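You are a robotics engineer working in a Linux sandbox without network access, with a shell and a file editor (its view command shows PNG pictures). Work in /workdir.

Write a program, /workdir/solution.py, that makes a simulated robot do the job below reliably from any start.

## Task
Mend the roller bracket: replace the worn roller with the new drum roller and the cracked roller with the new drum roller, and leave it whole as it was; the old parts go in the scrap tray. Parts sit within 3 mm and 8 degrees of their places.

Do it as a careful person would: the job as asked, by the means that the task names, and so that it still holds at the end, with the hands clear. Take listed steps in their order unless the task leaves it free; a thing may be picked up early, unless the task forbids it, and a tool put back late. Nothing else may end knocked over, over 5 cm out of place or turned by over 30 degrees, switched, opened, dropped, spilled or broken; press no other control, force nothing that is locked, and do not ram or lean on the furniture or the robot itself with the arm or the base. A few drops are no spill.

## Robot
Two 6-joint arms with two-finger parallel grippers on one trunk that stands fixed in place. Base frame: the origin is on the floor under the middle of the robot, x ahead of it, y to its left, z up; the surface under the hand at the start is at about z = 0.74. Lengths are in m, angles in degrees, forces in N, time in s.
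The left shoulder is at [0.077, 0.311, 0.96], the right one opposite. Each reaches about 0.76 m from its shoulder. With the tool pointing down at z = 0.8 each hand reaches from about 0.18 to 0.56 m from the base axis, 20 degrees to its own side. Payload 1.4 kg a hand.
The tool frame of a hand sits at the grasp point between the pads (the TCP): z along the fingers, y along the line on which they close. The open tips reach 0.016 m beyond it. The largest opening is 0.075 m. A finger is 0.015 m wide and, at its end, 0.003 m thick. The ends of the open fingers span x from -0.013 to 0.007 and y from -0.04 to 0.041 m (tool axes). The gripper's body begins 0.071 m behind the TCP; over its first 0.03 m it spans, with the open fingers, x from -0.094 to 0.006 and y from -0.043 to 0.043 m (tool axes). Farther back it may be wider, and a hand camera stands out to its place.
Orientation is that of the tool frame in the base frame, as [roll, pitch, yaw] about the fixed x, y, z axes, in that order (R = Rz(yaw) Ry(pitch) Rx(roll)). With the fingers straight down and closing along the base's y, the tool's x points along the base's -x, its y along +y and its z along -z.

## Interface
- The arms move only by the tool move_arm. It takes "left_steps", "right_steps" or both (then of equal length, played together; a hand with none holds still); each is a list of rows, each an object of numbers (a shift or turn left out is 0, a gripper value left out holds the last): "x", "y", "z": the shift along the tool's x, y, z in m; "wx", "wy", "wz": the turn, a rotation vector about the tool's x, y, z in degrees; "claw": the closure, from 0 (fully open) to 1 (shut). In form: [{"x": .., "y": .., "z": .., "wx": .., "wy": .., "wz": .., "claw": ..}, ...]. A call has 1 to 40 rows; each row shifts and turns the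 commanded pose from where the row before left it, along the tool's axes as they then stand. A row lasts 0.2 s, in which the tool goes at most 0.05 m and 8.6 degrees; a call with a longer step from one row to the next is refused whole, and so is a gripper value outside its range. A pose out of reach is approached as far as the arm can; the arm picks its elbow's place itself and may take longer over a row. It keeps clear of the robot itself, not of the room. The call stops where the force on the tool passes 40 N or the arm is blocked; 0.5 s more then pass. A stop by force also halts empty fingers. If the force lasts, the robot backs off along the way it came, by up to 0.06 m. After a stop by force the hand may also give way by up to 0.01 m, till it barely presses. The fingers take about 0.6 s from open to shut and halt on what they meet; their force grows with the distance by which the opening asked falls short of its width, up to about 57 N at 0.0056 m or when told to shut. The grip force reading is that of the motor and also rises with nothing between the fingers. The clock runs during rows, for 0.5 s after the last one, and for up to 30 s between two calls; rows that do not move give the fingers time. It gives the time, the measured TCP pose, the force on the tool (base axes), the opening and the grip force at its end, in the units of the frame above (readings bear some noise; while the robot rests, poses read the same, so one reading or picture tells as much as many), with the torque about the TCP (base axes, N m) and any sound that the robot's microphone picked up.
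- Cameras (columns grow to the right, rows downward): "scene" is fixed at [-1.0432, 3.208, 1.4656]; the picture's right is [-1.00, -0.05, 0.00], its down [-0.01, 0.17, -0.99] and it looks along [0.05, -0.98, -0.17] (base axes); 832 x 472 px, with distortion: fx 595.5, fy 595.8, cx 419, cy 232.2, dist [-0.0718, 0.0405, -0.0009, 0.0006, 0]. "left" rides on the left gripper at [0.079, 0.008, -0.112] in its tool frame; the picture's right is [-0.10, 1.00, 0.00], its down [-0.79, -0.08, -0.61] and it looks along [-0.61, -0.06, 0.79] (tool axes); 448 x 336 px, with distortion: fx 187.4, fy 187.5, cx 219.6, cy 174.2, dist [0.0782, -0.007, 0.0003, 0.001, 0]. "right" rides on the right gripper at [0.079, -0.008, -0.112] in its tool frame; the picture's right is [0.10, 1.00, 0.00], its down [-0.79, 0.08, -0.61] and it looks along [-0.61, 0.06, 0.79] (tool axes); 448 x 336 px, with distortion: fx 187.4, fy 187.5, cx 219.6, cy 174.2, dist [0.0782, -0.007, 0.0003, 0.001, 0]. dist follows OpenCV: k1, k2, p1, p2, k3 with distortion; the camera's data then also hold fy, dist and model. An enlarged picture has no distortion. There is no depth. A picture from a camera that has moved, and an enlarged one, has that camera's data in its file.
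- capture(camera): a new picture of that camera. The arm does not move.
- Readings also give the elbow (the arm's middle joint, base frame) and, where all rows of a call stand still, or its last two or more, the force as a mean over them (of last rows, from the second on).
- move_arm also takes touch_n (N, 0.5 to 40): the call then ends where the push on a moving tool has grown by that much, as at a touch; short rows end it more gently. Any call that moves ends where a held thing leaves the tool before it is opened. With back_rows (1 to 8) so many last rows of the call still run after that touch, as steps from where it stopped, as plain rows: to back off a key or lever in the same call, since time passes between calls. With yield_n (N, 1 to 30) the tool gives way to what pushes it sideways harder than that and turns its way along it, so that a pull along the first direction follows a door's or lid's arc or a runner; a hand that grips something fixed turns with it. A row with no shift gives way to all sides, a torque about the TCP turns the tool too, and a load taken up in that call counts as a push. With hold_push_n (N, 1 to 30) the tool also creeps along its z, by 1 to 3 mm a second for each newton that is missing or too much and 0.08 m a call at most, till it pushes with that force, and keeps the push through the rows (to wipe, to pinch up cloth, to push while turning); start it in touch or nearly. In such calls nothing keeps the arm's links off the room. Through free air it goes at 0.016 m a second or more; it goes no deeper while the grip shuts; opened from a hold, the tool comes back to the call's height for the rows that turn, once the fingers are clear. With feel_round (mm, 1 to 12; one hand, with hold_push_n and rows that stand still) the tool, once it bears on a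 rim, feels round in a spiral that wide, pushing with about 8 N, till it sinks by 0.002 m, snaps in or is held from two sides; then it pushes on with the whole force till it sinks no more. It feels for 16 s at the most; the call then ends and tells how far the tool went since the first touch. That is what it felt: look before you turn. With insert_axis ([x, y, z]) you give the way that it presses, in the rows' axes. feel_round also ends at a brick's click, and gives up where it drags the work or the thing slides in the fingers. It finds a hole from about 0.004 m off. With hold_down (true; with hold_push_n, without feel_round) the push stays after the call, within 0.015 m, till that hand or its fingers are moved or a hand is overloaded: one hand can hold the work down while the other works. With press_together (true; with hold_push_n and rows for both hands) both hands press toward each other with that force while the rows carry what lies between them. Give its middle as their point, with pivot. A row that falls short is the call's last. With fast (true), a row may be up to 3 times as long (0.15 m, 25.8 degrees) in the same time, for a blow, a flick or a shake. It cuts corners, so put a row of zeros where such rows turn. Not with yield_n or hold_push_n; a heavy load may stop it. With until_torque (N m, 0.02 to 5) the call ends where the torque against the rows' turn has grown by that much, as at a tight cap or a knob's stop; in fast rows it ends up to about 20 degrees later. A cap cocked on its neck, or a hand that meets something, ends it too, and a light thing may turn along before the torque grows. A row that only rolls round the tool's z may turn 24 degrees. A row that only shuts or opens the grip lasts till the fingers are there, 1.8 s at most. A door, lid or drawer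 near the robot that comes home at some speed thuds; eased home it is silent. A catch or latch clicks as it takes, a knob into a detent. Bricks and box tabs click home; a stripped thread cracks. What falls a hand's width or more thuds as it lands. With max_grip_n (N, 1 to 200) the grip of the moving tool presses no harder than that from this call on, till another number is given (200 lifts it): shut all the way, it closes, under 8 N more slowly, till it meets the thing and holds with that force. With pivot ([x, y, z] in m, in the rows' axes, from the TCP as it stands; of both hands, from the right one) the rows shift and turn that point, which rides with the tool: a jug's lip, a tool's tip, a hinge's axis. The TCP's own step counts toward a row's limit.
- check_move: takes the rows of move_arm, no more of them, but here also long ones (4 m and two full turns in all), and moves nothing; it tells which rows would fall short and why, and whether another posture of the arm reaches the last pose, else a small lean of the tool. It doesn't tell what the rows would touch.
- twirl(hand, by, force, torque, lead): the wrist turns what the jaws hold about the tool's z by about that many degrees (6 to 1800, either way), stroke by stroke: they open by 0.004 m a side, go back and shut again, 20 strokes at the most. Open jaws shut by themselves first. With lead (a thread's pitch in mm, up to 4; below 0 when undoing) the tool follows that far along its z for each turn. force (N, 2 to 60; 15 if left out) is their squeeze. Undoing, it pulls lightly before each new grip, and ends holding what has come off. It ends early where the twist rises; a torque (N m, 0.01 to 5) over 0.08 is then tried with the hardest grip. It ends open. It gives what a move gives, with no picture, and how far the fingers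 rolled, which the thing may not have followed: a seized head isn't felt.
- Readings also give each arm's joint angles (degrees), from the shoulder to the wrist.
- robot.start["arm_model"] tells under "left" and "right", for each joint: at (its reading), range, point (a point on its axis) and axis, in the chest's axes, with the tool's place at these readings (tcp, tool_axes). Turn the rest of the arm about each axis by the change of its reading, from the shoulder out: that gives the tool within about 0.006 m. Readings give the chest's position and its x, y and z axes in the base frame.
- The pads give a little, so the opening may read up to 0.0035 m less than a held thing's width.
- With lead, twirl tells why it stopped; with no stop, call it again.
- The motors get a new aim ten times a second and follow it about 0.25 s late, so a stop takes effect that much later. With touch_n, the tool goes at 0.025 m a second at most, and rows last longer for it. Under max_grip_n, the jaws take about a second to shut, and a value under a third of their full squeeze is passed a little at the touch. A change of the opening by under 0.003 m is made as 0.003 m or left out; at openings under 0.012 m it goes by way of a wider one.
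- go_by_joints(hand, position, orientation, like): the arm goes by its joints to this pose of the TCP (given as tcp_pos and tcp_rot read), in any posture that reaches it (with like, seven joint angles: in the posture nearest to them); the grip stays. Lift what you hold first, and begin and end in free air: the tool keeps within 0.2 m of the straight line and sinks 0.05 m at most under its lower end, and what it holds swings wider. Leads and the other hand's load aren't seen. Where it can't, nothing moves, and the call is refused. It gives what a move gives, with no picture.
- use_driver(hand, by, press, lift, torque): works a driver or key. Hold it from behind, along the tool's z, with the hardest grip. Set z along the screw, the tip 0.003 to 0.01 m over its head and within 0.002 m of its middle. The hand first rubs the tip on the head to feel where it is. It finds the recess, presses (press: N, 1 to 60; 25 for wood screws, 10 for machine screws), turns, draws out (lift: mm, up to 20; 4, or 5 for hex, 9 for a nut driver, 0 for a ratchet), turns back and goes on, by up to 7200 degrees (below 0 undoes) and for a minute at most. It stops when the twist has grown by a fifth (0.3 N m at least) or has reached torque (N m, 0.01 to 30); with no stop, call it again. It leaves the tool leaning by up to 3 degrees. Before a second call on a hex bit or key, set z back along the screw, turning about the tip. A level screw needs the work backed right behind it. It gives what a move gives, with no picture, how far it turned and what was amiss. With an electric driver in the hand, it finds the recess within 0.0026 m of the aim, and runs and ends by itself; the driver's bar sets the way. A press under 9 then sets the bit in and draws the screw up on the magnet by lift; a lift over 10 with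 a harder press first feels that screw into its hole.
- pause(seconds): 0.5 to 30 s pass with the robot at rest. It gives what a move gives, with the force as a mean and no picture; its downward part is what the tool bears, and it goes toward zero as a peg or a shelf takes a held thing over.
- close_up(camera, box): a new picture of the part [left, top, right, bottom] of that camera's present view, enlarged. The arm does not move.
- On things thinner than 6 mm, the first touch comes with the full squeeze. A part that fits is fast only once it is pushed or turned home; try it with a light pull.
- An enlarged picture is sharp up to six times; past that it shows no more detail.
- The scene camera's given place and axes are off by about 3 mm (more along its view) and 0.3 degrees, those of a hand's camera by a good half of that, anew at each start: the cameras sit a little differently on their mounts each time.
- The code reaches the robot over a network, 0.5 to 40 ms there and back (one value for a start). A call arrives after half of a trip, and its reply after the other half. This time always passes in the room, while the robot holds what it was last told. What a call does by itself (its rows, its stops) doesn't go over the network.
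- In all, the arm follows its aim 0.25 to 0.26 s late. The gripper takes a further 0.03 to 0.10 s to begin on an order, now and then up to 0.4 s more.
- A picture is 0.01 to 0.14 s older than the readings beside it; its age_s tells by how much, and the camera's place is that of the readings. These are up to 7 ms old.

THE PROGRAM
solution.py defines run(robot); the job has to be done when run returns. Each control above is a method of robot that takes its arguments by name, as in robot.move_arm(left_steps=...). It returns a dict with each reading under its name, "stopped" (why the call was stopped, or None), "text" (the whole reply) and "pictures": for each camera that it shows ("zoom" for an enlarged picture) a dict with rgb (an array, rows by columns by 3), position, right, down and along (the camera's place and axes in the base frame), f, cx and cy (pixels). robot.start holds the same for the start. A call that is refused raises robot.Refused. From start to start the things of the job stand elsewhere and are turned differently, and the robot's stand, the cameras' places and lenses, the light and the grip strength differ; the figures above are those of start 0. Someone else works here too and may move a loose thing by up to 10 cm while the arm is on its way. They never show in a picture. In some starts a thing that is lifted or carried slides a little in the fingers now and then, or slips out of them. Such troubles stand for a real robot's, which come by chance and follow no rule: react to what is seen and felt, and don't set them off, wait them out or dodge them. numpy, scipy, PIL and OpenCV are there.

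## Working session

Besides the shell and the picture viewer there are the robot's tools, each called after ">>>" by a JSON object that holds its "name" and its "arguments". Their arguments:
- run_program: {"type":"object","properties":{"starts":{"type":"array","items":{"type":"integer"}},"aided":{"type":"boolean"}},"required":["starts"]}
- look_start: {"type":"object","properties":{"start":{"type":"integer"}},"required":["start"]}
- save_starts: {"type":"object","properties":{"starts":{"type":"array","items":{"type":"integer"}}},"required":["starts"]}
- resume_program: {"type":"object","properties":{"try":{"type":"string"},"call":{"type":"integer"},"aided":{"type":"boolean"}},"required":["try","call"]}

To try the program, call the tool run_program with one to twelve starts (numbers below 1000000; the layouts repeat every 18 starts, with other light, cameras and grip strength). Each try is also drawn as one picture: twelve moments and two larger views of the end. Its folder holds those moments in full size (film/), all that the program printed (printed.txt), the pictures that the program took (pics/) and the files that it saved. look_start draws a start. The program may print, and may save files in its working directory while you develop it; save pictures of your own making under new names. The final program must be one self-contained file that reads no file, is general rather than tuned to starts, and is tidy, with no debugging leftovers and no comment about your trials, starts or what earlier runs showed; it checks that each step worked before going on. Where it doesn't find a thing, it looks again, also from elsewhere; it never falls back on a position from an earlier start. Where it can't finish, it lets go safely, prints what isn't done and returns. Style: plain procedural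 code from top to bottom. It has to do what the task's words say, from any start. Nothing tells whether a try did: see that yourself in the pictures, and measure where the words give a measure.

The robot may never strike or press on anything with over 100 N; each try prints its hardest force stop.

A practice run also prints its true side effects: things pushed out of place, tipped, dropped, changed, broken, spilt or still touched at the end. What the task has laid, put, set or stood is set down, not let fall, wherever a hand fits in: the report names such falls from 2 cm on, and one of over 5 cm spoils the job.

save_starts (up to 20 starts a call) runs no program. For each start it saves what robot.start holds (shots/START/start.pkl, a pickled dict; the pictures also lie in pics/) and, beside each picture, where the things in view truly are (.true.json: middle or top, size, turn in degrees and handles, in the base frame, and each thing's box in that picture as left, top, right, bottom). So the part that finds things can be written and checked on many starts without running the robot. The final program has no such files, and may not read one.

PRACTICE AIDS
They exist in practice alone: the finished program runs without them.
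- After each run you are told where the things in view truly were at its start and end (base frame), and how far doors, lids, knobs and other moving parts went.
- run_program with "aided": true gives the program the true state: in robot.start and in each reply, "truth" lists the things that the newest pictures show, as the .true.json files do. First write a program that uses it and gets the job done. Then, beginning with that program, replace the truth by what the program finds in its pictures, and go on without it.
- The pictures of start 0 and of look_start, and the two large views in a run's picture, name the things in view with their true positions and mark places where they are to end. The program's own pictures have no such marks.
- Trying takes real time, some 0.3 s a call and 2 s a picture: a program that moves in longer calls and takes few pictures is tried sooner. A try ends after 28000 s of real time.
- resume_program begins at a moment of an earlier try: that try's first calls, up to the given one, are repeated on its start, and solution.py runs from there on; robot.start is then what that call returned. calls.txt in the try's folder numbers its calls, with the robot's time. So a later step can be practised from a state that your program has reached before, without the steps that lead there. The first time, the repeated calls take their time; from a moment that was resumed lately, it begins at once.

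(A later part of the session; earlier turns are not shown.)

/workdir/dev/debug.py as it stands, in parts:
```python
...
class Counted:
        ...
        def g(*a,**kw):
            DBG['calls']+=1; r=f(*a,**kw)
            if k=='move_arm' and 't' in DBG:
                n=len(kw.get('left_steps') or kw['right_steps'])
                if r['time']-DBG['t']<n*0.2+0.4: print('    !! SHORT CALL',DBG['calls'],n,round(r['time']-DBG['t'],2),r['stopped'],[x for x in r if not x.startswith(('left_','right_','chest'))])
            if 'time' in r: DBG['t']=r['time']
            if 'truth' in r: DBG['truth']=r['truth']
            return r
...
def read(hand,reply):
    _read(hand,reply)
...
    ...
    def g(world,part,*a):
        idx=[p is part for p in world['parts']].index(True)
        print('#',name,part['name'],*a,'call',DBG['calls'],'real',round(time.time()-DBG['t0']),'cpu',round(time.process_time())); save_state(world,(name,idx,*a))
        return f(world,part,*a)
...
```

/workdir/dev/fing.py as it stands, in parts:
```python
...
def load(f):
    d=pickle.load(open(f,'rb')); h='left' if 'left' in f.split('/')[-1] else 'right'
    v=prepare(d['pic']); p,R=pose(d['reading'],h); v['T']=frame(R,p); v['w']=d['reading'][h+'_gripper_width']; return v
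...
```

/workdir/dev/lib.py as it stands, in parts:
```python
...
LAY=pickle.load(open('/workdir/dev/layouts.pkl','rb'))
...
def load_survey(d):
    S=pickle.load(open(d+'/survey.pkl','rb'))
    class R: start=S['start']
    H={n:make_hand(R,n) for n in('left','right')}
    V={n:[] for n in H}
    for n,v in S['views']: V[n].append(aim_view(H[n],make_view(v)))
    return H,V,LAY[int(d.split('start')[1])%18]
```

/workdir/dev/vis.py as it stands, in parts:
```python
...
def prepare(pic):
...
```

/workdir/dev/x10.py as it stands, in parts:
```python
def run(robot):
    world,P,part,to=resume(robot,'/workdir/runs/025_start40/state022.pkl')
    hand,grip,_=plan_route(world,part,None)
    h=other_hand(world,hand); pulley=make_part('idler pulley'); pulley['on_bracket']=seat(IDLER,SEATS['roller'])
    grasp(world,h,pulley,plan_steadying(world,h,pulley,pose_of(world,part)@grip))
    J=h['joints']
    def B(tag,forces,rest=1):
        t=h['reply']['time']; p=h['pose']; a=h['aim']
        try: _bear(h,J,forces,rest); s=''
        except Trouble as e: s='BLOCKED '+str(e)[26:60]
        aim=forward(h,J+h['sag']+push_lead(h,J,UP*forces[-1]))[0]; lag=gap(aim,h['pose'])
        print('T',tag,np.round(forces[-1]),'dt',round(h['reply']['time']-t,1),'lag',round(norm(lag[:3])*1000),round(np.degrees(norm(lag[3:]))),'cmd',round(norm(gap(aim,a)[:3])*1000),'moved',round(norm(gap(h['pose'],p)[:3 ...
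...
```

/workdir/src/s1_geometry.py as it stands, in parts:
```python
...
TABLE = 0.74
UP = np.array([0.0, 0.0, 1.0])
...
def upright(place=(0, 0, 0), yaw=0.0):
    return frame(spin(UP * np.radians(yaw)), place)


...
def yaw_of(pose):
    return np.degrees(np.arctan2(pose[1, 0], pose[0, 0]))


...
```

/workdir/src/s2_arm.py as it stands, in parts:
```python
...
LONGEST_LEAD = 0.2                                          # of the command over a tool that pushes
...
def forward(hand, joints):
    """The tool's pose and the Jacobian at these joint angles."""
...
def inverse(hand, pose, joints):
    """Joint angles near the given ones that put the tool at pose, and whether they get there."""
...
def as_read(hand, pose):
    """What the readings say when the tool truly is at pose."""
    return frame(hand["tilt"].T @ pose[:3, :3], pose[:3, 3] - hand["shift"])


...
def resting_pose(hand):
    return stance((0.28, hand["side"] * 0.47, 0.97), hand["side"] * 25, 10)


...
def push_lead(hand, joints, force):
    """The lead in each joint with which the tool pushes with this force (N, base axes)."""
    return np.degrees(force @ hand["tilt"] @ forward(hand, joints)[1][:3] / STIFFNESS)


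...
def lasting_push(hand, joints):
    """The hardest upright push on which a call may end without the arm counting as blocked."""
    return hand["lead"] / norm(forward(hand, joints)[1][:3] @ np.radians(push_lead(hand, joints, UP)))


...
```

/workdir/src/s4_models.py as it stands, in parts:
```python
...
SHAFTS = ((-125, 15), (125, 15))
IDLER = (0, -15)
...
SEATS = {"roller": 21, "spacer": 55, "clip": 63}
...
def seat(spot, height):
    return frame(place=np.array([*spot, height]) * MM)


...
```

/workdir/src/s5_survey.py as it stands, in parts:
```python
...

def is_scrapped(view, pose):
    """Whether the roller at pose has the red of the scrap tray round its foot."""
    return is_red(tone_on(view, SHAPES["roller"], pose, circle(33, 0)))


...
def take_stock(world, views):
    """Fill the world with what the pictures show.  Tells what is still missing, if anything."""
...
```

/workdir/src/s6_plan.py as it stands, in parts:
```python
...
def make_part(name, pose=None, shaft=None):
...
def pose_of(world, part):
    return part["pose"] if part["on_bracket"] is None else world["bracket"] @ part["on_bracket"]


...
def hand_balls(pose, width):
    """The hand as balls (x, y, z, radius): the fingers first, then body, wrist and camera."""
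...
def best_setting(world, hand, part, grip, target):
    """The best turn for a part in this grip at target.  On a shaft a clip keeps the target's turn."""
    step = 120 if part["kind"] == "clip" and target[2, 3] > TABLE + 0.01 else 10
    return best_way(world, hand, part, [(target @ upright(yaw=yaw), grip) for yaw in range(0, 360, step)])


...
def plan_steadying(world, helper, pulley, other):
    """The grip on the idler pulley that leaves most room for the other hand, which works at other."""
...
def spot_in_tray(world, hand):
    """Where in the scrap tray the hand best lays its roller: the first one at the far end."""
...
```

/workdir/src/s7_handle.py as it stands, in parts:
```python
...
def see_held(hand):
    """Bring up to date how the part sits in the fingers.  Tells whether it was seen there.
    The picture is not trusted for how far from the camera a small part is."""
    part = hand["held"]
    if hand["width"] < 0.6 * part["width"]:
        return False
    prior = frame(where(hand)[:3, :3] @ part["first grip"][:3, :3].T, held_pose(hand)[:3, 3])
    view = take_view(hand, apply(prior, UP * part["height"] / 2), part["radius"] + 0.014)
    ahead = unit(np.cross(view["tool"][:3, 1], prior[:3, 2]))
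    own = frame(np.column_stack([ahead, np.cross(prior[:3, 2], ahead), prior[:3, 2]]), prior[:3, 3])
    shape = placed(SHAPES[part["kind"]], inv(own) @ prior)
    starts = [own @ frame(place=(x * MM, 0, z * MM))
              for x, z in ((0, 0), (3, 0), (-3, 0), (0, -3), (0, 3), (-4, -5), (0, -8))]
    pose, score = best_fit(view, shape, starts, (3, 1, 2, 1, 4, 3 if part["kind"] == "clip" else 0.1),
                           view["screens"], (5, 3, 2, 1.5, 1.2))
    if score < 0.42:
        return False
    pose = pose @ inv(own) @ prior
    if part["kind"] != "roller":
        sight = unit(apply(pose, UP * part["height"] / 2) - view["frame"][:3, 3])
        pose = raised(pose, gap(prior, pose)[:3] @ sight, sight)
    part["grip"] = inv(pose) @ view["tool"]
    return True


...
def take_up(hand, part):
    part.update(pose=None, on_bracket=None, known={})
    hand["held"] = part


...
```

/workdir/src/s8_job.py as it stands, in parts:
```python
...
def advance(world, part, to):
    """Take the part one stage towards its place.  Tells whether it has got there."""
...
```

```bash
cd /workdir && cat dev/debug.py dev/mk.sh dev/sum.sh dev/ed.py dev/lib.py; ls dev runs
```

```text
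import pickle,time,sys
np.set_printoptions(suppress=True,precision=1,linewidth=200)
DBG=dict(n=0,calls=0,t0=time.time(),robot=None)
class Counted:
    def __init__(s,r): s.r=r; s.start=r.start; s.Refused=r.Refused
    def __getattr__(s,k):
        f=getattr(s.r,k)
        def g(*a,**kw):
            DBG['calls']+=1; r=f(*a,**kw)
            if k=='move_arm' and 't' in DBG:
                n=len(kw.get('left_steps') or kw['right_steps'])
                if r['time']-DBG['t']<n*0.2+0.4: print('    !! SHORT CALL',DBG['calls'],n,round(r['time']-DBG['t'],2),r['stopped'],[x for x in r if not x.startswith(('left_','right_','chest'))])
            if 'time' in r: DBG['t']=r['time']
            if 'truth' in r: DBG['truth']=r['truth']
            return r
        return g
def overlay(v,items,screens,sc=1.5):
    im=cv2.resize(v['rgb'],None,fx=sc,fy=sc,interpolation=cv2.INTER_CUBIC)
    im=(255*(im/255.)**0.8).astype(np.uint8)
    for (sh,T),col in zip(items,[(0,255,0),(255,0,255)]):
        _,uv,n=seen_edges(v,sh,T,screens)
        for u in uv: cv2.circle(im,tuple(np.round(((u+0.5)*sc-0.5)*8).astype(int)),6,col,-1,cv2.LINE_AA,3)
    return im
def slim(v): return {k:x for k,x in v.items() if k not in('tone','tensor','maps','im')}
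_take_view=take_view
def take_view(hand,*a,**k):
    v=_take_view(hand,*a,**k); v['n']=DBG['calls']; DBG['view']=v; return v
_best_fit=best_fit
def best_fit(view,shape,starts,leeway,screens,*a):
    pose,score=_best_fit(view,shape,starts,leeway,screens,*a)
    who=sys._getframe(1).f_code.co_name
    if pose is not None and who.startswith(('see_','search_')):
        e=gap(pose,starts[0]); k=len(seen_edges(view,shape,pose,screens)[0]); who=who.replace('see_','')
        print(f"    v{view['n']} {who} {score:.2f}/{k} d={e[:3]*1000} r={np.degrees(e[3:])}")
        cv2.imwrite(f"v{view['n']:03d}_{who}.jpg",overlay(view,[(shape,pose)],screens)[...,::-1])
        pickle.dump(dict(view=slim(view),shape=shape,starts=starts,pose=pose,leeway=leeway,screens=screens,truth=DBG.get('truth')),open(f"v{view['n']:03d}_{who}.pkl",'wb'))
    return pose,score
_fit=fit
def fit(view,shape,pose,*a):
    p,s=_fit(view,shape,pose,*a)
    if sys._getframe(1).f_code.co_name=='shows_on_shaft': print(f"    v{view['n']} onshaft {s:.2f} d={gap(p,pose)[:3]*1000} r={np.degrees(gap(p,pose)[3:])}")
    return p,s
_read=read
def read(hand,reply):
    _read(hand,reply)
    odd=[l for l in reply['text'].split('\n') if l and not l.startswith(('left_','right_','chest','time','stops so far')) and 'allow a turn' not in l]
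    if odd and DBG['calls']>0 and hand['name']=='left': print('    !!',DBG['calls'],[o[:220] for o in odd],reply.get('heard'))
_glide=glide
def glide(hand,goals,*a,**k):
    _glide(hand,goals,*a,**k); e=gap(where(hand),goals[-1])
    print(f"  {DBG['calls']} {hand['name'][0]} {'PUSH' if k.get('pushes') else 'glide'} {apply(goals[-1],TIP)*1000} e={e[:3]*1000} r={np.degrees(norm(e[3:])):.1f} F={np.array(hand['reply'][hand['name']+'_wrist_force'])}")
_settle=settle
def settle(hand,goal,within,point=TIP,*a,**k):
    n=DBG['calls']; e0=apply(where(hand),point)-apply(goal,point); ok=_settle(hand,goal,within,point,*a,**k)
    if DBG['calls']>n: print(f"  {DBG['calls']} {hand['name'][0]} settle {DBG['calls']-n} {e0*1000} -> {(apply(where(hand),point)-apply(goal,point))*1000} r={np.degrees(gap(where(hand),goal)[3:])} {ok}")
    return ok
_jaws=jaws
def jaws(hand,opening,*a,**k):
    p=where(hand); _jaws(hand,opening,*a,**k)
    print(f"  {DBG['calls']} {hand['name'][0]} jaws {opening*1000:.0f} -> {hand['width']*1000:.1f} moved={gap(where(hand),p)[:3]*1000}"+(f" z={(held_pose(hand)[2,3]-TABLE)*1000:.1f}" if hand['held'] else ''))
_bear=bear
def bear(hand,joints,forces,*a,**k):
    p=forward(hand,joints)[0]; _bear(hand,joints,forces,*a,**k); e=gap(hand['pose'],p); r=hand['reply']
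    F=lambda n:np.array(r.get(n+'_mean force',r[n+'_wrist_force']))
    print(f"  {DBG['calls']} {hand['name'][0]} bear {forces[-1]:.0f} d={e[:3]*1000} L={F('left')} R={F('right')} w={hand['width']*1000:.1f}")
def save_state(world,tag):
    H={h['name']:h for h in world['hands']}; keep={n:(h['robot'],h['reply']) for n,h in H.items()}
    for h in H.values(): h['robot']=None; h['reply']={k:v for k,v in h['reply'].items() if k!='pictures'}
    pickle.dump((world,tag),open(f"state{DBG['calls']:03d}.pkl",'wb'))
    for n,h in H.items(): h['robot'],h['reply']=keep[n]
def load_state(robot,path):
    world,tag=pickle.load(open(path,'rb')); robot=Counted(robot); DBG['calls']=int(path[-7:-4])
    if isinstance(world['hands'],dict): world['hands']=list(world['hands'].values())
    for h,o in zip(world['hands'],world['hands'][::-1]): h['robot']=robot; h['other']=o; h.setdefault('lead',LONGEST_LEAD)
    return world,tag
def traced(name):
    f=globals()[name]
    def g(world,part,*a):
        idx=[p is part for p in world['parts']].index(True)
        print('#',name,part['name'],*a,'call',DBG['calls'],'real',round(time.time()-DBG['t0']),'cpu',round(time.process_time())); save_state(world,(name,idx,*a))
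        return f(world,part,*a)
    globals()[name]=g
for _n in('advance','recover'): traced(_n)
_plan_route=plan_route
def plan_route(world,part,target):
    h,g,r=_plan_route(world,part,target); print('  route',h['name'],'relay' if r else '','lean',round(np.degrees(np.arccos(-g[2,2])))); return h,g,r
_see_tray=see_tray
def see_tray(world,hand):
    o=world['tray']; d=_see_tray(world,hand); t=world['tray']; print('    tray',t[:2,3]*1000,round(yaw_of(t)),'was',o[:2,3]*1000,round(yaw_of(o)))
    v=DBG['view']; c=[(105,75,28),(-105,75,28),(-105,-75,28),(105,-75,28)]; sc=screens_in(world,hand,v)
    cv2.imwrite(f"v{v['n']:03d}_tray.jpg",overlay(v,[(make_shape([line(c[i-1],c[i],30) for i in range(4)]),t)],sc)[...,::-1])
    pickle.dump(dict(view=slim(v),old=o,pose=t,screens=sc),open(f"v{v['n']:03d}_tray.pkl",'wb')); return d
_shows_washer=shows_washer
def shows_washer(world,hand,shaft):
    ok=_shows_washer(world,hand,shaft); print('  washer',ok,DBG.get('tones')); return ok
_tone_on=tone_on
def tone_on(*a,**k):
    t=_tone_on(*a,**k); DBG['tones']=(DBG.get('tones',[])+[np.round(t.astype(float),2).tolist()])[-2:]; return t
_see_shaft=see_shaft
def see_shaft(world,hand,home,reach):
    o,s=_see_shaft(world,hand,home,reach); t=o-s*(o[:2]@s[:2])/(s[:2]@s[:2]); tip=o+s*(SHAFT_TOP*MM-home[2,3]-o[2])/s[2]
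    true=[(x['centre'],x['tilt']) for x in DBG.get('truth',[]) if x['name'].endswith(hand['held']['kind']) and norm(x['centre'][:2]-held_pose(hand)[:2,3])<0.04]
    print('    offset',o*1000,'axis',t*1000,'tip',tip*1000,'true',true,'W' if sys._getframe(1).f_code.co_name=='work_down' else '')
    return o,s
_run=run
def run(robot):
    _run(Counted(robot)); print((' '*2600+'\n')+'calls',DBG['calls'],'real',round(time.time()-DBG['t0']))
def snap(hand,name,centre=None,radius=None):
    v=take_view(hand,centre,radius); cv2.imwrite(name+'.png',v['rgb'][...,::-1]); pickle.dump(slim(v),open(name+'.pkl','wb'))
    print('  snap',name,'t',hand['reply']['time'],[(t['name'][:6],t['centre'],t['yaw'],t['tilt']) for t in DBG.get('truth',[]) if t['name'].startswith(('thrust','worn','crack'))]); return v
#!/bin/bash
cd /workdir; cat src/s[1-9]*.py dev/debug.py "$@" > solution.py; python3 -m py_compile solution.py
#!/bin/bash
# one line per try: troubles and rounds
for d in "$@"; do echo "== $d $(grep -E '^calls' $d/printed.txt) rounds: $(awk '/^# advance/{if(n)printf "%d ",n; n=0} / W$/{n++} END{if(n)printf "%d",n}' $d/printed.txt) washer: $(grep '  washer' $d/printed.txt | awk '{printf "%s ",substr($2,1,1)}') relay: $(grep -c 'relay' $d/printed.txt)"; grep -E -A1 'Trying|Not done|Trouble|not clear|Error' $d/printed.txt | grep -v '^--' | cut -c1-150 | head -${N:-8}; done
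def sub(path, old, new, count=1):
    path='/workdir/src/'+path
    s=open(path).read()
    assert s.count(old)>=1, (path, old[:70])
    open(path,'w').write(s.replace(old,new,count))
def setfn(path, name, text):
    """replace a whole top-level function"""
    import re
    path='/workdir/src/'+path
    s=open(path).read()
    m=re.search(r'^def '+name+r'\(.*?(?=^\S|\Z)', s, re.S|re.M)
    i=m.start(); m2=re.search(r'\n\n\n(?=\S)|\n*\Z', s[i:]); j=i+m2.start()
    open(path,'w').write(s[:i]+text.strip('\n')+s[j:])
G,A,V,M,S,P,H,J=['s1_geometry.py','s2_arm.py','s3_vision.py','s4_models.py','s5_survey.py','s6_plan.py','s7_handle.py','s8_job.py']
import pickle,glob,time,sys
exec(''.join(open(f).read() for f in sorted(glob.glob('/workdir/src/s[1-9]*.py'))))
np.set_printoptions(suppress=True,precision=2,linewidth=200)
LAY=pickle.load(open('/workdir/dev/layouts.pkl','rb'))
def overlay(v,items,sc=2,screens=None):
    im=cv2.resize(v['rgb'],None,fx=sc,fy=sc,interpolation=cv2.INTER_CUBIC)
    im=(255*(im/255.)**0.8).astype(np.uint8)
    for (sh,T),col in zip(items,[(0,255,0),(255,0,255),(255,255,0),(0,255,255)]*3):
        _,uv,n=seen_edges(v,sh,T,v['screens'] if screens is None else screens)
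        for u in uv: cv2.circle(im,tuple(np.round(((u+0.5)*sc-0.5)*8).astype(int)),6,col,-1,cv2.LINE_AA,3)
    return im
def sheet(ims,cols,name='/tmp/m1.png',size=None):
    if size: ims=[cv2.resize(i,None,fx=size/i.shape[1],fy=size/i.shape[1],interpolation=cv2.INTER_AREA) for i in ims]
    h=max(i.shape[0] for i in ims);w=max(i.shape[1] for i in ims)
    W=np.zeros((h*((len(ims)+cols-1)//cols),w*cols,3),np.uint8)
    for k,i in enumerate(ims): W[h*(k//cols):h*(k//cols)+i.shape[0],w*(k%cols):w*(k%cols)+i.shape[1]]=i
    cv2.imwrite(name,W[...,::-1])
def load_survey(d):
    S=pickle.load(open(d+'/survey.pkl','rb'))
    class R: start=S['start']
    H={n:make_hand(R,n) for n in('left','right')}
    V={n:[] for n in H}
    for n,v in S['views']: V[n].append(aim_view(H[n],make_view(v)))
    return H,V,LAY[int(d.split('start')[1])%18]
dev:
ba.py
ba1.pkl
base.py
ctl.py
debug.py
dr.py
e1.py
ed.py
fing.py
kin.py
layouts.pkl
lead.py
lib.py
mk.sh
mont.py
pm.py
r14.py
sol_017.py
src_v1
src_v2
src_v3
sum.sh
t_post.py
t_tray.py
t_tray2.py
t_wild.py
vis.py
x1.py
x10.py
x11.py
x12.py
x2.py
x3.py
x4.py
x5.py
x6.py
x7.py
x8.py
x9.py
x_survey.py
xr.py

runs:
002_start0
003_start0
004_start0
005_start0
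005_start21
005_start47
006_start0
006_start21
006_start47
007_start0
008_start0
009_start0
010_start0
010_start21
011_start18
011_start19
011_start20
011_start22
011_start23
011_start24
011_start26
011_start27
011_start28
011_start33
011_start34
011_start35
012_start0
013_start0
014_start0
015_start0
016_start0
017_start36
017_start37
017_start38
017_start39
018_start36
019_start39
020_start39
021_start39
022_start39
023_start39
024_start39
025_start40
025_start41
025_start42
025_start43
026_start40
027_start40
028_start40
029_start40
030_start44
030_start45
030_start46
030_start48
030_start49
030_start50
```

```bash
cd /workdir/dev && cp -r ../src src_v4 && cat t_tray.py && python3 -c "
exec(open('lib.py').read())
print(type(LAY), LAY[0] if not isinstance(LAY,dict) else list(LAY.items())[0])
"
```

```text
exec(open('/workdir/dev/lib.py').read())
import json
from PIL import Image
for d in sorted(glob.glob('/workdir/runs/011_*')):
    H,V,L=load_survey(d)
    H['left']['other'],H['right']['other']=H['right'],H['left']
    world=dict(hands=[H['left'],H['right']],bracket=None,tray=None,bare=None,parts=[])
    for shaft,old in enumerate(['worn roller','cracked roller']): world['parts']+=[make_part(n,shaft=shaft) for n in('clip','spacer',old)]
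    m=take_stock(world,[(H[n],v) for n in H for v in V[n]]); t=world['tray']
    tr=[x for x in L if x['name'].startswith('scrap')]
    v=V['right'][1]; tone,shown=top_view(v,TABLE+0.004); ins=np.all(np.abs(apply(inv(t),np.dstack([CELLS,np.full(CELLS.shape[:2],TABLE)]))[...,:2])<TRAY_SIZE/2-0.02,-1)&shown
    print(d[-7:],m,t[:2,3]*1000,round(yaw_of(t)),[(x.get('centre',x.get('top'))[:2],x['yaw']+90) for x in tr[:1]],'wood',wood_tone(v),wood_tone(V['left'][1]),'tray',np.percentile(tone[ins],[50],axis=0).ravel() if ins.any() else '')
<class 'dict'> (0, [{'name': 'roller bracket', 'centre': [0.467, 0.048, 0.777], 'size': [0.34, 0.125, 0.074], 'yaw': -107.0, 'tilt': 0, 'foot_top_z': [0.74, 0.814], 'box': [-24, 174, 127, 233]}, {'name': 'drum roller', 'centre': [0.448, 0.305, 0.761], 'size': [0.058, 0.058, 0.034], 'yaw': -90.0, 'tilt': 0, 'foot_top_z': [0.744, 0.778]}, {'name': 'brass spacer', 'centre': [0.518, 0.163, 0.798], 'size': [0.025, 0.024, 0.007], 'yaw': -107.0, 'tilt': 0, 'foot_top_z': [0.795, 0.802]}, {'name': 'idler pulley', 'centre': [0.453, 0.052, 0.778], 'size': [0.05, 0.048, 0.034], 'yaw': -107.0, 'tilt': 0, 'foot_top_z': [0.761, 0.795], 'box': [23, 194, 60, 220]}, {'name': 'brass spacer', 'centre': [0.453, 0.052, 0.798], 'size': [0.025, 0.024, 0.007], 'yaw': -107.0, 'tilt': 0, 'foot_top_z': [0.795, 0.802], 'box': [26, 209, 43, 220]}, {'name': 'drum roller', 'centre': [0.542, 0.305, 0.761], 'size': [0.058, 0.058, 0.034], 'yaw': -90.0, 'tilt': 0, 'foot_top_z': [0.744, 0.778], 'box': [176, 213, 184, 232]}, {'name': 'brass spacer', 'centre': [0.445, -0.076, 0.798], 'size': [0.025, 0.024, 0.007], 'yaw': -107.0, 'tilt': 0, 'foot_top_z': [0.795, 0.802]}, {'name': 'roller clip', 'centre': [0.521, 0.162, 0.807], 'size': [0.031, 0.027, 0.009], 'yaw': -107.0, 'tilt': 0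, 'foot_top_z': [0.803, 0.812]}, {'name': 'roller clip', 'centre': [0.456, 0.051, 0.807], 'size': [0.031, 0.027, 0.009], 'yaw': -107.0, 'tilt': 0, 'foot_top_z': [0.803, 0.812], 'box': [17, 211, 40, 225]}, {'name': 'roller clip', 'centre': [0.448, -0.077, 0.807], 'size': [0.031, 0.027, 0.009], 'yaw': -107.0, 'tilt': 0, 'foot_top_z': [0.803, 0.812]}, {'name': 'worn roller', 'centre': [0.518, 0.163, 0.778], 'size': [0.058, 0.058, 0.034], 'yaw': -107.0, 'tilt': 0, 'foot_top_z': [0.761, 0.795], 'box': [91, 213, 111, 229]}, {'name': 'cracked roller', 'centre': [0.445, -0.076, 0.778], 'size': [0.058, 0.058, 0.034], 'yaw': -107.0, 'tilt': 0, 'foot_top_z': [0.761, 0.795], 'box': [-24, 196, 0, 221]}, {'name': 'scrap', 'top': [0.5, -0.235, 0.744], 'size': [0.142, 0.202], 'yaw': -89.0}, {'name': 'scrap tray', 'centre': [0.5, -0.235, 0.755], 'size': [0.15, 0.21, 0.03], 'yaw': -89.0, 'tilt': 0, 'foot_top_z': [0.74, 0.77], 'box': [-25, 221, 7, 255]}, {'name': 'spares tray', 'centre': [0.495, 0.305, 0.746], 'size': [0.12, 0.21, 0.012], 'yaw': -90.0, 'tilt': 0, 'foot_top_z': [0.74, 0.752], 'box': [129, 165, 199, 235]}, {'name': 'folded blue t-shirt', 'centre': [0.384, 0.479, 0.613], 'size': [0.163, 0.178, 0.02], 'yaw': -89.0, 'tilt': 0, 'foot_top_z': [0.601, 0.625]}])
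```

```bash
cd /workdir && N=14 dev/sum.sh runs/030_*; ls runs/030_start45 | head -20; ls runs/030_start45/state*
```

```text
== runs/030_start44 calls 494 real 2619 rounds: 2 1 1 2 1 1 washer: F F T F F F F T  relay: 0
Trying again: the fingers missed the clip.
# recover clip call 435 real 2394 cpu 77
== runs/030_start45 calls 687 real 5729 rounds: 1 1 7 7 7 7 7 7 7 7 washer: F F  relay: 0
Trying again: the right arm did not get there: stopped in row 11 (right hand): the force on the tool passed its limit at 45 N (the readings are from a
# recover worn roller call 113 real 666 cpu 37
Trying again: the right hand is caught.
# recover worn roller call 117 real 720 cpu 37
Trying again: the right hand is caught.
# recover worn roller call 121 real 751 cpu 37
Trying again: the clip did not go down the shaft.
# recover clip call 271 real 1590 cpu 61
Trying again: the clip did not go down the shaft.
# recover clip call 327 real 2151 cpu 70
Trying again: the clip did not go down the shaft.
# recover clip call 381 real 2821 cpu 80
Trying again: the clip did not go down the shaft.
# recover clip call 438 real 3456 cpu 90
== runs/030_start46 calls 552 real 2994 rounds: 5 1 5 1 1 2 washer: F F T F F T  relay: 0
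Trying again: the cracked roller does not stand in the scrap tray.
# recover cracked roller call 405 real 2464 cpu 111
== runs/030_start48 calls 321 real 1490 rounds: 1 1 1  washer: T  relay: 0
Trying again: the left arm did not get there: row 6 (row 6: the arm would meet the robot's body; short by 0.021 m and 4.0 degrees).
# recover clip call 241 real 1040 cpu 53
Trying again: the left arm did not get there: stopped in row 6 (left hand): the held thing left the tool; the commanded pose is now the measured one.
# recover clip call 246 real 1087 cpu 53
Trying again: the left arm did not get there: row 7 (row 7: the arm would meet the robot's body; short by 0.023 m and 5.0 degrees).
# recover clip call 266 real 1158 cpu 59
Trying again: the left hand is caught.
# recover clip call 271 real 1259 cpu 59
Trying again: the idler pulley is not where it was.
# recover clip call 283 real 1366 cpu 64
Trying again: the idler pulley is not where it was.
# recover clip call 295 real 1403 cpu 69
Trying again: the idler pulley is not where it was.
# recover clip call 307 real 1443 cpu 74
== runs/030_start49 calls 567 real 3115 rounds: 1 1 3 1 1 7 2 washer: F F T F T  relay: 0
Trying again: the fingers missed the worn roller.
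# recover worn roller call 112 real 657 cpu 35
Trying again: the clip did not go down the shaft.
# recover clip call 528 real 2859 cpu 88
== runs/030_start50 calls 443 real 2193 rounds: 1 1 1 1 2 1 washer: F T F F T  relay: 1
calls.txt
film
film.png
pics
printed.txt
solution.py
state022.pkl
state065.pkl
state084.pkl
state113.pkl
state117.pkl
state121.pkl
state127.pkl
state138.pkl
state174.pkl
state206.pkl
state271.pkl
state277.pkl
state327.pkl
state333.pkl
runs/030_start45/state022.pkl
runs/030_start45/state065.pkl
runs/030_start45/state084.pkl
runs/030_start45/state113.pkl
runs/030_start45/state117.pkl
runs/030_start45/state121.pkl
runs/030_start45/state127.pkl
runs/030_start45/state138.pkl
runs/030_start45/state174.pkl
runs/030_start45/state206.pkl
runs/030_start45/state271.pkl
runs/030_start45/state277.pkl
runs/030_start45/state327.pkl
runs/030_start45/state333.pkl
runs/030_start45/state381.pkl
runs/030_start45/state387.pkl
runs/030_start45/state438.pkl
runs/030_start45/state444.pkl
runs/030_start45/state494.pkl
runs/030_start45/state500.pkl
runs/030_start45/state555.pkl
runs/030_start45/state561.pkl
runs/030_start45/state616.pkl
runs/030_start45/state622.pkl
```

```bash
cd /workdir/dev && cat > mkworlds.py <<'E'
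exec(open('/workdir/dev/lib.py').read())
import os
W={}
for d in sorted(glob.glob('/workdir/runs/011_*')):
    H,V,L=load_survey(d)
    H['left']['other'],H['right']['other']=H['right'],H['left']
    world=dict(hands=[H['left'],H['right']],bracket=None,tray=None,bare=None,parts=[])
    for shaft,old in enumerate(['worn roller','cracked roller']): world['parts']+=[make_part(n,shaft=shaft) for n in('clip','spacer',old)]
    m=take_stock(world,[(H[n],v) for n in H for v in V[n]])
    for h in H.values(): h['robot']=None; h['reply']={}
    if m is None: W[int(d.split('start')[1])%18]=world
    else: print(d,m)
for d in sorted(glob.glob('/workdir/runs/0[123]*')):
    st=sorted(glob.glob(d+'/state0[12]*.pkl'))
    if st and d.split('/')[-1][:3] in('017','025','030'):
        try: world,tag=pickle.load(open(st[0],'rb'))
        except Exception as e: print(d,e); continue
        if isinstance(world['hands'],dict): world['hands']=list(world['hands'].values())
        for h,o in zip(world['hands'],world['hands'][::-1]): h['other']=o; h.setdefault('lead',LONGEST_LEAD)
        W[int(d.split('start')[1])%18]=world
print(sorted(W))
pickle.dump(W,open('worlds.pkl','wb'))
for k in range(18):
    L=LAY[k]; g=lambda n:[x for x in L if x['name']==n]
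    print(k,'br',g('roller bracket')[0]['centre'][:2],g('roller bracket')[0]['yaw'],'worn',[x['centre'][:2] for x in g('worn roller')],'crack',[x['centre'][:2] for x in g('cracked roller')],'new',[x['centre'][:2] for x in g('drum roller')],'tray',[(x['centre'][:2],x['yaw']) for x in g('scrap tray')])
E
python3 mkworlds.py
```

```text
[0, 1, 2, 3, 4, 5, 6, 7, 8, 9, 10, 12, 13, 14, 15, 16, 17]
0 br [0.467, 0.048] -107.0 worn [[0.518, 0.163]] crack [[0.445, -0.076]] new [[0.448, 0.305], [0.542, 0.305]] tray [([0.5, -0.235], -89.0)]
1 br [0.479, 0.143] -114.0 worn [[0.543, 0.251]] crack [[0.441, 0.023]] new [[0.548, 0.405], [0.642, 0.405]] tray [([0.616, -0.175], -95.0)]
2 br [0.477, 0.026] -81.0 worn [[0.471, 0.151]] crack [[0.511, -0.095]] new [[0.555, 0.31], [0.649, 0.314]] tray [([0.595, -0.26], -87.0)]
3 br [0.403, 0.027] -59.0 worn [[0.352, 0.142]] crack [[0.48, -0.073]] new [[0.499, 0.298], [0.593, 0.299]] tray [([0.545, -0.25], -90.0)]
4 br [0.474, 0.112] -39.0 worn [[0.387, 0.203]] crack [[0.58, 0.044]] new [[0.558, 0.358], [0.652, 0.364]] tray []
5 br [0.393, 0.041] -124.0 worn [[0.476, 0.135]] crack [[0.335, -0.071]] new [[0.453, 0.307], [0.547, 0.304]] tray [([0.525, -0.286], -86.0)]
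6 br [0.469, 0.038] -94.0 worn [[0.492, 0.162]] crack [[0.474, -0.088]] new [[0.453, 0.311], [0.546, 0.307]] tray [([0.491, -0.241], -82.0)]
7 br [0.511, 0.029] -92.0 worn [[0.53, 0.153]] crack [[0.521, -0.097]] new [[0.448, 0.305], [0.542, 0.305]] tray [([0.498, -0.263], -92.0)]
8 br [0.419, -0.04] -92.0 worn [[0.438, 0.085]] crack [[0.429, -0.165]] new [[0.445, 0.241], [0.539, 0.249]] tray [([0.495, -0.3], -90.0)]
9 br [0.415, 0.105] -85.0 worn [[0.419, 0.231]] crack [[0.44, -0.018]] new [[0.498, 0.355], [0.592, 0.355]] tray [([0.545, -0.188], -79.0)]
10 br [0.462, 0.199] -100.0 worn [[0.498, 0.32]] crack [[0.455, 0.073]] new [[0.448, 0.455], [0.542, 0.455]] tray [([0.497, -0.129], -98.0)]
11 br [0.356, 0.092] -99.0 worn [[0.389, 0.213]] crack [[0.352, -0.034]] new [[0.447, 0.356], [0.541, 0.353]] tray [([0.492, -0.223], -83.0)]
12 br [0.39, 0.082] -96.0 worn [[0.418, 0.204]] crack [[0.392, -0.044]] new [[0.451, 0.362], [0.545, 0.37]] tray [([0.492, -0.24], -98.0)]
13 br [0.433, 0.086] -86.0 worn [[0.439, 0.211]] crack [[0.456, -0.038]] new [[0.444, 0.342], [0.538, 0.34]] tray [([0.527, -0.237], -100.0)]
14 br [0.481, 0.074] -88.0 worn [[0.49, 0.2]] crack [[0.501, -0.05]] new [[0.451, 0.337], [0.545, 0.338]] tray [([0.577, -0.236], -93.0)]
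15 br [0.413, 0.017] -85.0 worn [[0.418, 0.143]] crack [[0.438, -0.106]] new [[0.448, 0.305], [0.542, 0.305]] tray [([0.495, -0.25], -90.0)]
16 br [0.425, 0.095] -68.0 worn [[0.392, 0.216]] crack [[0.485, -0.016]] new [[0.444, 0.361], [0.538, 0.356]] tray [([0.495, -0.2], -90.0)]
17 br [0.447, 0.079] -116.0 worn [[0.515, 0.185]] crack [[0.405, -0.039]] new [[0.454, 0.345], [0.548, 0.352]] tray [([0.493, -0.236], -87.0)]
```

```bash
cd /workdir && awk '/^# advance worn roller/{p=1} p{print; n++} n>60{exit}' runs/030_start45/printed.txt | cut -c1-190
```

```text
# advance worn roller tray call 84 real 460 cpu 32
  route right  lean 40
  85 l glide [280. 470. 970.] e=[1.2 1.6 1.1] r=0.4 F=[ 1.1 -1.  -2.8]
  86 r jaws 75 -> 74.9 moved=[0.9 1.2 0.4]
  87 r glide [420.6 222.5 849. ] e=[-1.6  0.5 -1.6] r=0.2 F=[ -7.6 -12.   -1.9]
    v88 bracket 0.68/260 d=[-5.9  9.1  3. ] r=[-0.3  0.1 -1.9]
  89 r glide [419. 232. 822.] e=[ 2.2  1.1 10.4] r=1.4 F=[3.3 4.4 0. ]
    v90 bracket 0.66/250 d=[ 0.2 -0.   1.8] r=[ 0.2 -0.2 -0.3]
  96 r settle 6 [1.9 1.7 8.4] -> [ 1.   1.  -0.5] r=[ 0.1 -0.2  0.4] True
  97 r glide [419.6 231.7 769.5] e=[-1.9 -1.4 -8.1] r=1.1 F=[0.7 1.  2. ]
    v98 bracket 0.60/253 d=[-1.7  0.2 -1.1] r=[-0.1  0.1  0.1]
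  103 r settle 5 [-0.2 -1.8 -7.4] -> [ 3.5  1.9 -3.7] r=[-1.8  0.5 -0.3] False
  104 r jaws 0 -> 56.2 moved=[-0.7 -0.7 -1.3]
  105 r glide [420.5 233.  801. ] e=[  2.    2.5 -12.7] r=0.4 F=[-1.1 -1.1 -0.8]
    v106 bracket 0.29/90 d=[ 8.6 12.8 -7.7] r=[ 0.3  0.2 -0.6]
  washer False [[4.36, -0.03, -0.01], [4.59, -0.02, 0.01]]
  107 r glide [420.5 233.  767. ] e=[-1.5 -1.6  4.4] r=1.1 F=[ 9.6 16.5  4.3]
  108 r PUSH [420.5 233.  781. ] e=[ 2.1 -3.9 -9. ] r=1.3 F=[-3.7 -1.7 -5. ]
  109 r jaws 0 -> 56.2 moved=[-3.   0.4 -6.7] z=19.7
  110 r glide [420.5 233.  801. ] e=[ -3.6  -4.5 -37.1] r=2.4 F=[ 2.5  1.3 -4.6]
    v111 bracket 0.78/66 d=[-1.4 -4.6 -1. ] r=[ 0.3 -0.1  0.5]
  washer False [[nan, nan, nan], [4.43, -0.02, 0.0]]
    !! 112 ["right hand out of reach, approached as far as the arm can: row 10 (row 10: the arm would meet the robot's body; short by 0.005 m and 1.0 degrees)", 'stopped in row 11 (right han
Trying again: the right arm did not get there: stopped in row 11 (right hand): the force on the tool passed its limit at 45 N (the readings are from after the stop); the commanded pose is no
# recover worn roller call 113 real 666 cpu 37
  114 l jaws 75 -> 74.9 moved=[ 0.1 -0.3  0. ]
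  116 r jaws 0 -> 56.2 moved=[0.7 0.9 0.4] z=19.8
  117 r glide [420.5 233.1 844.9] e=[ -0.9  -4.2 -30.5] r=0.1 F=[ 3.6  4.5 -2.3]
Trying again: the right hand is caught.
# recover worn roller call 117 real 720 cpu 37
  118 l jaws 75 -> 74.9 moved=[0.1 0.  0.1]
  120 r jaws 0 -> 56.2 moved=[0.5 0.8 5.6] z=74.6
  121 r glide [419.9 230.  845. ] e=[ -1.9  -2.2 -27.8] r=0.4 F=[-2.8 -3.7  2.2]
Trying again: the right hand is caught.
# recover worn roller call 121 real 751 cpu 37
  122 l jaws 75 -> 74.9 moved=[ 0.3 -0.3  0. ]
  124 r jaws 0 -> 56.2 moved=[0.9 1.7 2.3] z=74.0
  125 r glide [418.8 229.5 845. ] e=[-1.8 -3.  -3. ] r=0.2 F=[-2.2 -2.3  1. ]
    v127 search_bracket 0.21/993 d=[-26.8 -38.2   7.9] r=[-7.1 11.7  2.5]
# advance worn roller tray call 127 real 794 cpu 40
  128 r glide [ 480.1 -208.4  830.3] e=[-3.4 -2.  -2.6] r=1.2 F=[1.2 1.2 1.4]
    tray [ 540. -195.] 10 was [ 550. -195.] 10
  130 r glide [ 558.7 -192.7  774.3] e=[-5.9 -1.3 -6.8] r=1.2 F=[-7.   0.   1.5]
    v131 held 0.67/155 d=[ 2.3 -0.6  2.4] r=[-0.1 -0.7  0. ]
  132 r glide [ 556.5 -192.1  748.9] e=[-0.8  0.5 -1.1] r=0.2 F=[-4.5 -1.7  0.5]
  133 r glide [ 556.5 -192.1  741.8] e=[-0.6 -0.7  0.8] r=0.3 F=[-2.2  0.   2.9]
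  134 r glide [ 556.5 -192.1  736.6] e=[4.3 1.  5.7] r=1.1 F=[-1.8 -0.9  5.7]
  135 r jaws 0 -> 56.2 moved=[ 0.6 -0.2  0.9] z=0.5
  136 r jaws 75 -> 74.9 moved=[ 0.  -0.2  0. ] z=4.0
  137 r glide [ 561.7 -191.5  800.8] e=[2.4 0.1 2.2] r=0.7 F=[-0.9 -0.1 -3.6]
    v138 loose 0.66/204 d=[-0.6 -1.2  0. ] r=[-0.8  1.1 -0. ]
# advance new roller 0 call 138 real 856 cpu 44
  route left  lean 20
  139 r glide [ 280. -470.  970.] e=[ 0.1 -1.4  2.7] r=0.5 F=[-3.   2.6 -3.2]
  140 l jaws 75 -> 74.9 moved=[-0.1  0.1  0.1]
  141 l glide [496.4 361.  813. ] e=[-2.5 -1.4 -2.5] r=0.8 F=[-6.2  0.4 -0.5]
    v142 loose 0.83/214 d=[ 0.5 -3.7 -1.9] r=[ 1.2  0.3 -0. ]
  143 l glide [497.3 355.5 786. ] e=[-0.4 -0.6  0.1] r=0.7 F=[-0.2  0.9  3.7]
    v144 loose 0.83/212 d=[-0.1 -0.4  0.1] r=[ 0.1  0.1 -0. ]
  145 l glide [497.3 355.  752.5] e=[ 0.6  1.  -0. ] r=0.2 F=[0.1 0.6 3.2]
    v146 loose 0.79/204 d=[-0.1 -0.1  0.4] r=[ 0.1  0.2 -0. ]
```

```bash
cd /workdir/dev && cat > t_plan.py <<'E'
exec(open('/workdir/dev/lib.py').read())
import copy
W=pickle.load(open('worlds.pkl','rb'))
if 11 not in W:
    w=copy.deepcopy(W[12]); L=LAY[11]; g=lambda n:[x for x in L if x['name']==n]
    o=yaw_of(w['bracket'])-[x for x in LAY[12] if x['name']=='roller bracket'][0]['yaw']
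    w['bracket']=upright((*g('roller bracket')[0]['centre'][:2],TABLE),g('roller bracket')[0]['yaw']+o); W[11]=w
def J(hand,pose):
    reach=pose[:2,3]-hand['points'][0,:2]
    return inverse(hand,as_read(hand,pose),np.array([-np.degrees(np.arctan2(reach[1],reach[0])),35,95,35,90,0]))[0]
def put(hand,pose):
    hand['pose']=as_read(hand,pose); hand['joints']=J(hand,pose)
    return f"{hand['joints'][2]:.0f}"
OUT=[]
def park(world,hand): put(hand,resting_pose(hand))
def lift(world,hand,part,grip):
    OUT.append(f"{hand['name'][0].upper()}{np.degrees(np.arccos(-grip[2,2])):.0f}:"+put(hand,pose_of(world,part)@grip)); part['grip']=part['first grip']=grip; take_up(hand,part)
def pull_off(world,hand,clip,grip):
    helper,pulley=hand['other'],make_part('idler pulley'); pulley['on_bracket']=seat(IDLER,SEATS['roller'])
    g=plan_steadying(world,helper,pulley,pose_of(world,clip)@grip); j=put(helper,pose_of(world,pulley)@g)
    f=min(32,lasting_push(helper,helper['joints']))
    v=forward(helper,helper['joints']+push_lead(helper,helper['joints'],-f*UP))[0]; b=hand_balls(v,0.05)
    OUT.append(f"(h{np.degrees(np.arccos(-g[2,2])):.0f}:{j} f{f:.0f} x{(b[:,0]-b[:,3]).min()*1000:.0f})")
    lift(world,hand,clip,grip)
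def check_held(hand): pass
def set_down(world,hand,pose):
    part=hand['held']; OUT.append('>'+put(hand,pose@part['grip'])+(f"@{pose[0,3]*100:.0f},{pose[1,3]*100:.0f}" if part['kind']=='roller' else '')); part['pose']=pose; hand['held']=None
def scrap(world,hand):
    part=hand['held']; set_down(world,hand,spot_in_tray(world,hand)); part['scrapped']=True
def fit_on(world,hand,shaft):
    part=hand['held']; part['shaft']=shaft
    pose=best_setting(world,hand,part,part['grip'],world['bracket']@seat(SHAFTS[shaft],SEATS[part['kind']]))[1]
    OUT.append('>'+put(hand,pose@part['grip'])); part['on_bracket']=inv(world['bracket'])@pose; hand['held']=None
    if part['kind']=='clip':
        v=forward(hand,hand['joints']+push_lead(hand,hand['joints'],-34*UP))[0]; b=hand_balls(v,0.03); OUT.append(f"x{(b[:,0]-b[:,3]).min()*1000:.0f}")
for k in (map(int,sys.argv[1:]) if sys.argv[1:] else sorted(W)):
    world=W[k]
    for p in world['parts']:
        for kk,v in make_part(p['name']).items(): p.setdefault(kk,v)
    if 'prepare' in globals(): prepare(world)
    for shaft in (0,1):
        OUT.clear(); t=time.process_time()
        _bring=bring
        try:
            clip,spacer,old=(p for p in world['parts'] if p['shaft']==shaft)
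            new=min([p for p in world['parts'] if p['shaft'] is None],key=lambda p:p['pose'][0,3])
            for part,to in ((clip,"aside"),(spacer,"aside"),(old,"tray"),(new,shaft),(spacer,shaft),(clip,shaft)):
                OUT.append('|')
                for i in range(4):
                    if advance(world,part,to): break
                else: OUT.append('LOOP')
        except Trouble as e: OUT.append(str(e))
        print(k,shaft,' '.join(OUT),f'{time.process_time()-t:.0f}s',flush=True)
E
(python3 t_plan.py 0 1 2 3 4 5 6 7 8 > /tmp/p1.txt &  python3 t_plan.py 9 10 11 12 13 14 15 16 17 > /tmp/p2.txt; wait; cat /tmp/p1.txt /tmp/p2.txt)
```

```text
0 0 | (h35:87 f28 x267) L20:82 >123 | L20:85 >125 | L40:116 >33@48,-23 | L20:114 >87 | L20:125 >85 | L20:123 >82 x300 10s
0 1 | (h40:119 f30 x212) R20:91 >125 | R20:93 >110 | R20:95 >77@55,-24 | L20:88 >64 | R20:110 >93 | R20:125 >91 x241 4s
1 0 | (h35:57 f25 x264) L20:69 >112 | L20:69 >105 | L20:72 >127@32,10 R25:94 >39@63,-18 | L20:64 >72 | L20:105 >69 | L20:112 >69 x338 11s
1 1 | (h35:108 f32 x260) R20:66 >110 | L20:76 >112 | the cracked roller or its place is out of reach 3s
2 0 | (h40:101 f26 x224) L20:96 >130 | L20:97 >121 | R35:55 >72@63,-25 | L20:82 >99 | L20:121 >97 | L20:130 >96 x265 4s
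2 1 | (h35:103 f30 x238) R20:69 >112 | R20:70 >106 | R15:62 >66@55,-26 | L35:64 >58 | R20:106 >70 | R20:112 >69 x329 5s
3 0 | (h40:114 f29 x196) L20:124 >114 | L20:127 >142 | R20:56 >62@57,-25 | L20:97 >128 | L20:142 >127 | L20:114 >124 x147 5s
3 1 | (h35:122 f32 x151) R20:74 >117 | R20:77 >117 | R20:80 >95@50,-25 | L25:61 >57 | R20:117 >77 | R20:117 >74 x277 6s
4 0 | (h35:70 f26 x286) L20:126 >148 | L20:128 >117 | R35:56 >76@62,-26 | L20:80 >129 | L20:117 >128 | L20:148 >126 x194 5s
4 1 | (h35:119 f32 x197) R40:50 >101 | L30:64 >59 | R40:54 >111@54,-25 | L30:55 >60 | L30:59 >64 | L30:79 >62 x339 6s
5 0 | (h35:107 f30 x182) L20:88 >126 | L20:90 >56 | R35:51 >107@54,-29 | L20:108 >92 | L20:56 >90 | L20:126 >88 x266 7s
5 1 | (h35:126 f32 x153) R20:117 >143 | R20:119 >113 | R20:119 >111@47,-29 | L20:73 >92 | R20:113 >119 | R20:143 >117 x195 5s
6 0 | (h35:93 f28 x243) L20:91 >126 | L20:92 >128 | R40:53 >122@51,-24 | L20:112 >94 | L20:128 >92 | L20:126 >91 x292 6s
6 1 | (h35:109 f31 x221) R20:86 >120 | R20:87 >104 | R15:81 >113@43,-25 | L25:90 >56 | R20:104 >87 | R20:120 >86 x273 6s
7 0 | (h35:85 f27 x266) L20:77 >117 | L20:77 >107 | L20:80 >97@40,0 R20:97 >89@53,-26 | L20:112 >80 | L20:107 >77 | L20:117 >77 x325 7s
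7 1 | (h35:97 f29 x260) R20:71 >114 | R20:72 >101 | R20:75 >114@45,-26 | L35:108 >58 | R20:101 >72 | R20:114 >71 x317 5s
8 0 | (h35:118 f32 x170) L20:92 >127 | L20:92 >62 | R25:65 >95@53,-30 | L20:110 >95 | L20:62 >92 | L20:127 >92 x250 4s
8 1 | (h35:102 f30 x187) R20:107 >139 | R20:108 >136 | R20:110 >113@45,-29 | L35:99 >58 | R20:136 >108 | R20:139 >107 x230 4s
9 0 | (h35:89 f28 x206) L20:120 >150 | L20:120 >142 | L20:123 >140@30,12 R20:82 >60@58,-19 | L20:102 >123 | L20:142 >120 | L20:150 >120 x211 7s
9 1 | (h35:132 f32 x157) R20:80 >119 | R20:81 >119 | R20:84 >94@50,-20 | L20:67 >79 | L20:66 >76 | R20:119 >80 x261 4s
10 0 | (h40:56 f22 x274) L20:88 >123 | L20:89 >129 | L30:106 >37@49,-12 | L20:102 >92 | L20:129 >89 | L20:123 >88 x296 8s
10 1 | (h35:119 f32 x219) R25:61 >106 | L20:84 >124 | R25:68 >76@56,-13 | L20:65 >86 | L20:124 >84 | L20:106 >83 x287 5s
11 0 | (h35:106 f30 x164) L20:122 >137 | L20:123 >91 | R35:54 >116@52,-25 | L20:109 >126 | L20:91 >123 | L20:137 >122 x202 5s
11 1 | (h40:147 f32 x92) R20:110 >140 | L20:96 >111 | R25:120 >125@44,-23 | L20:77 >98 | L20:111 >96 | R20:140 >110 x156 4s
12 0 | (h35:102 f30 x200) L20:114 >142 | L20:115 >90 | R35:49 >116@52,-25 | L20:109 >118 | L20:90 >115 | L20:142 >114 x226 5s
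12 1 | (h40:139 f32 x118) R20:103 >136 | L20:83 >110 | R25:114 >125@44,-23 | L20:77 >85 | L20:110 >83 | R20:136 >103 x196 4s
13 0 | (h35:94 f28 x226) L20:111 >143 | L20:112 >85 | R40:55 >107@55,-25 | L20:114 >114 | L20:85 >112 | L20:143 >111 x235 5s
13 1 | (h35:125 f32 x174) R20:87 >124 | L20:66 >101 | R20:90 >110@48,-23 | L20:87 >68 | L20:101 >66 | R20:124 >87 x259 4s
14 0 | (h35:80 f27 x257) L20:91 >128 | L20:92 >119 | L20:94 >110@36,4 R20:94 >49@60,-24 | L20:112 >94 | L20:119 >92 | L20:128 >91 x293 8s
14 1 | (h35:107 f31 x231) R20:65 >109 | R20:66 >99 | R15:57 >78@53,-23 | L30:94 >63 | R20:99 >66 | R20:109 >65 x313 5s
15 0 | (h35:114 f32 x173) L20:109 >138 | L20:109 >83 | R25:58 >99@52,-25 | L20:111 >112 | L20:83 >109 | L20:138 >109 x217 5s
15 1 | (h35:118 f32 x159) R20:103 >136 | R20:103 >130 | R20:106 >116@45,-24 | L25:87 >62 | R20:130 >103 | R20:136 >103 x238 4s
16 0 | (h40:98 f26 x215) L20:120 >140 | L20:121 >94 | R35:49 >108@53,-20 | L20:112 >123 | L20:94 >121 | L20:140 >120 x185 5s
16 1 | (h35:123 f32 x163) R20:64 >108 | R20:66 >104 | R20:69 >111@45,-19 | L25:89 >67 | R20:104 >66 | R20:108 >64 x326 6s
17 0 | (h35:86 f27 x228) L20:78 >118 | L20:79 >125 | L20:82 >130@32,10 R15:76 >81@52,-23 | L20:107 >82 | L20:125 >79 | L20:118 >78 x306 8s
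17 1 | (h35:118 f32 x189) R20:94 >79 | R20:97 >130 | R20:98 >115@44,-24 | L20:72 >81 | R20:130 >97 | R20:79 >94 x274 4s
```

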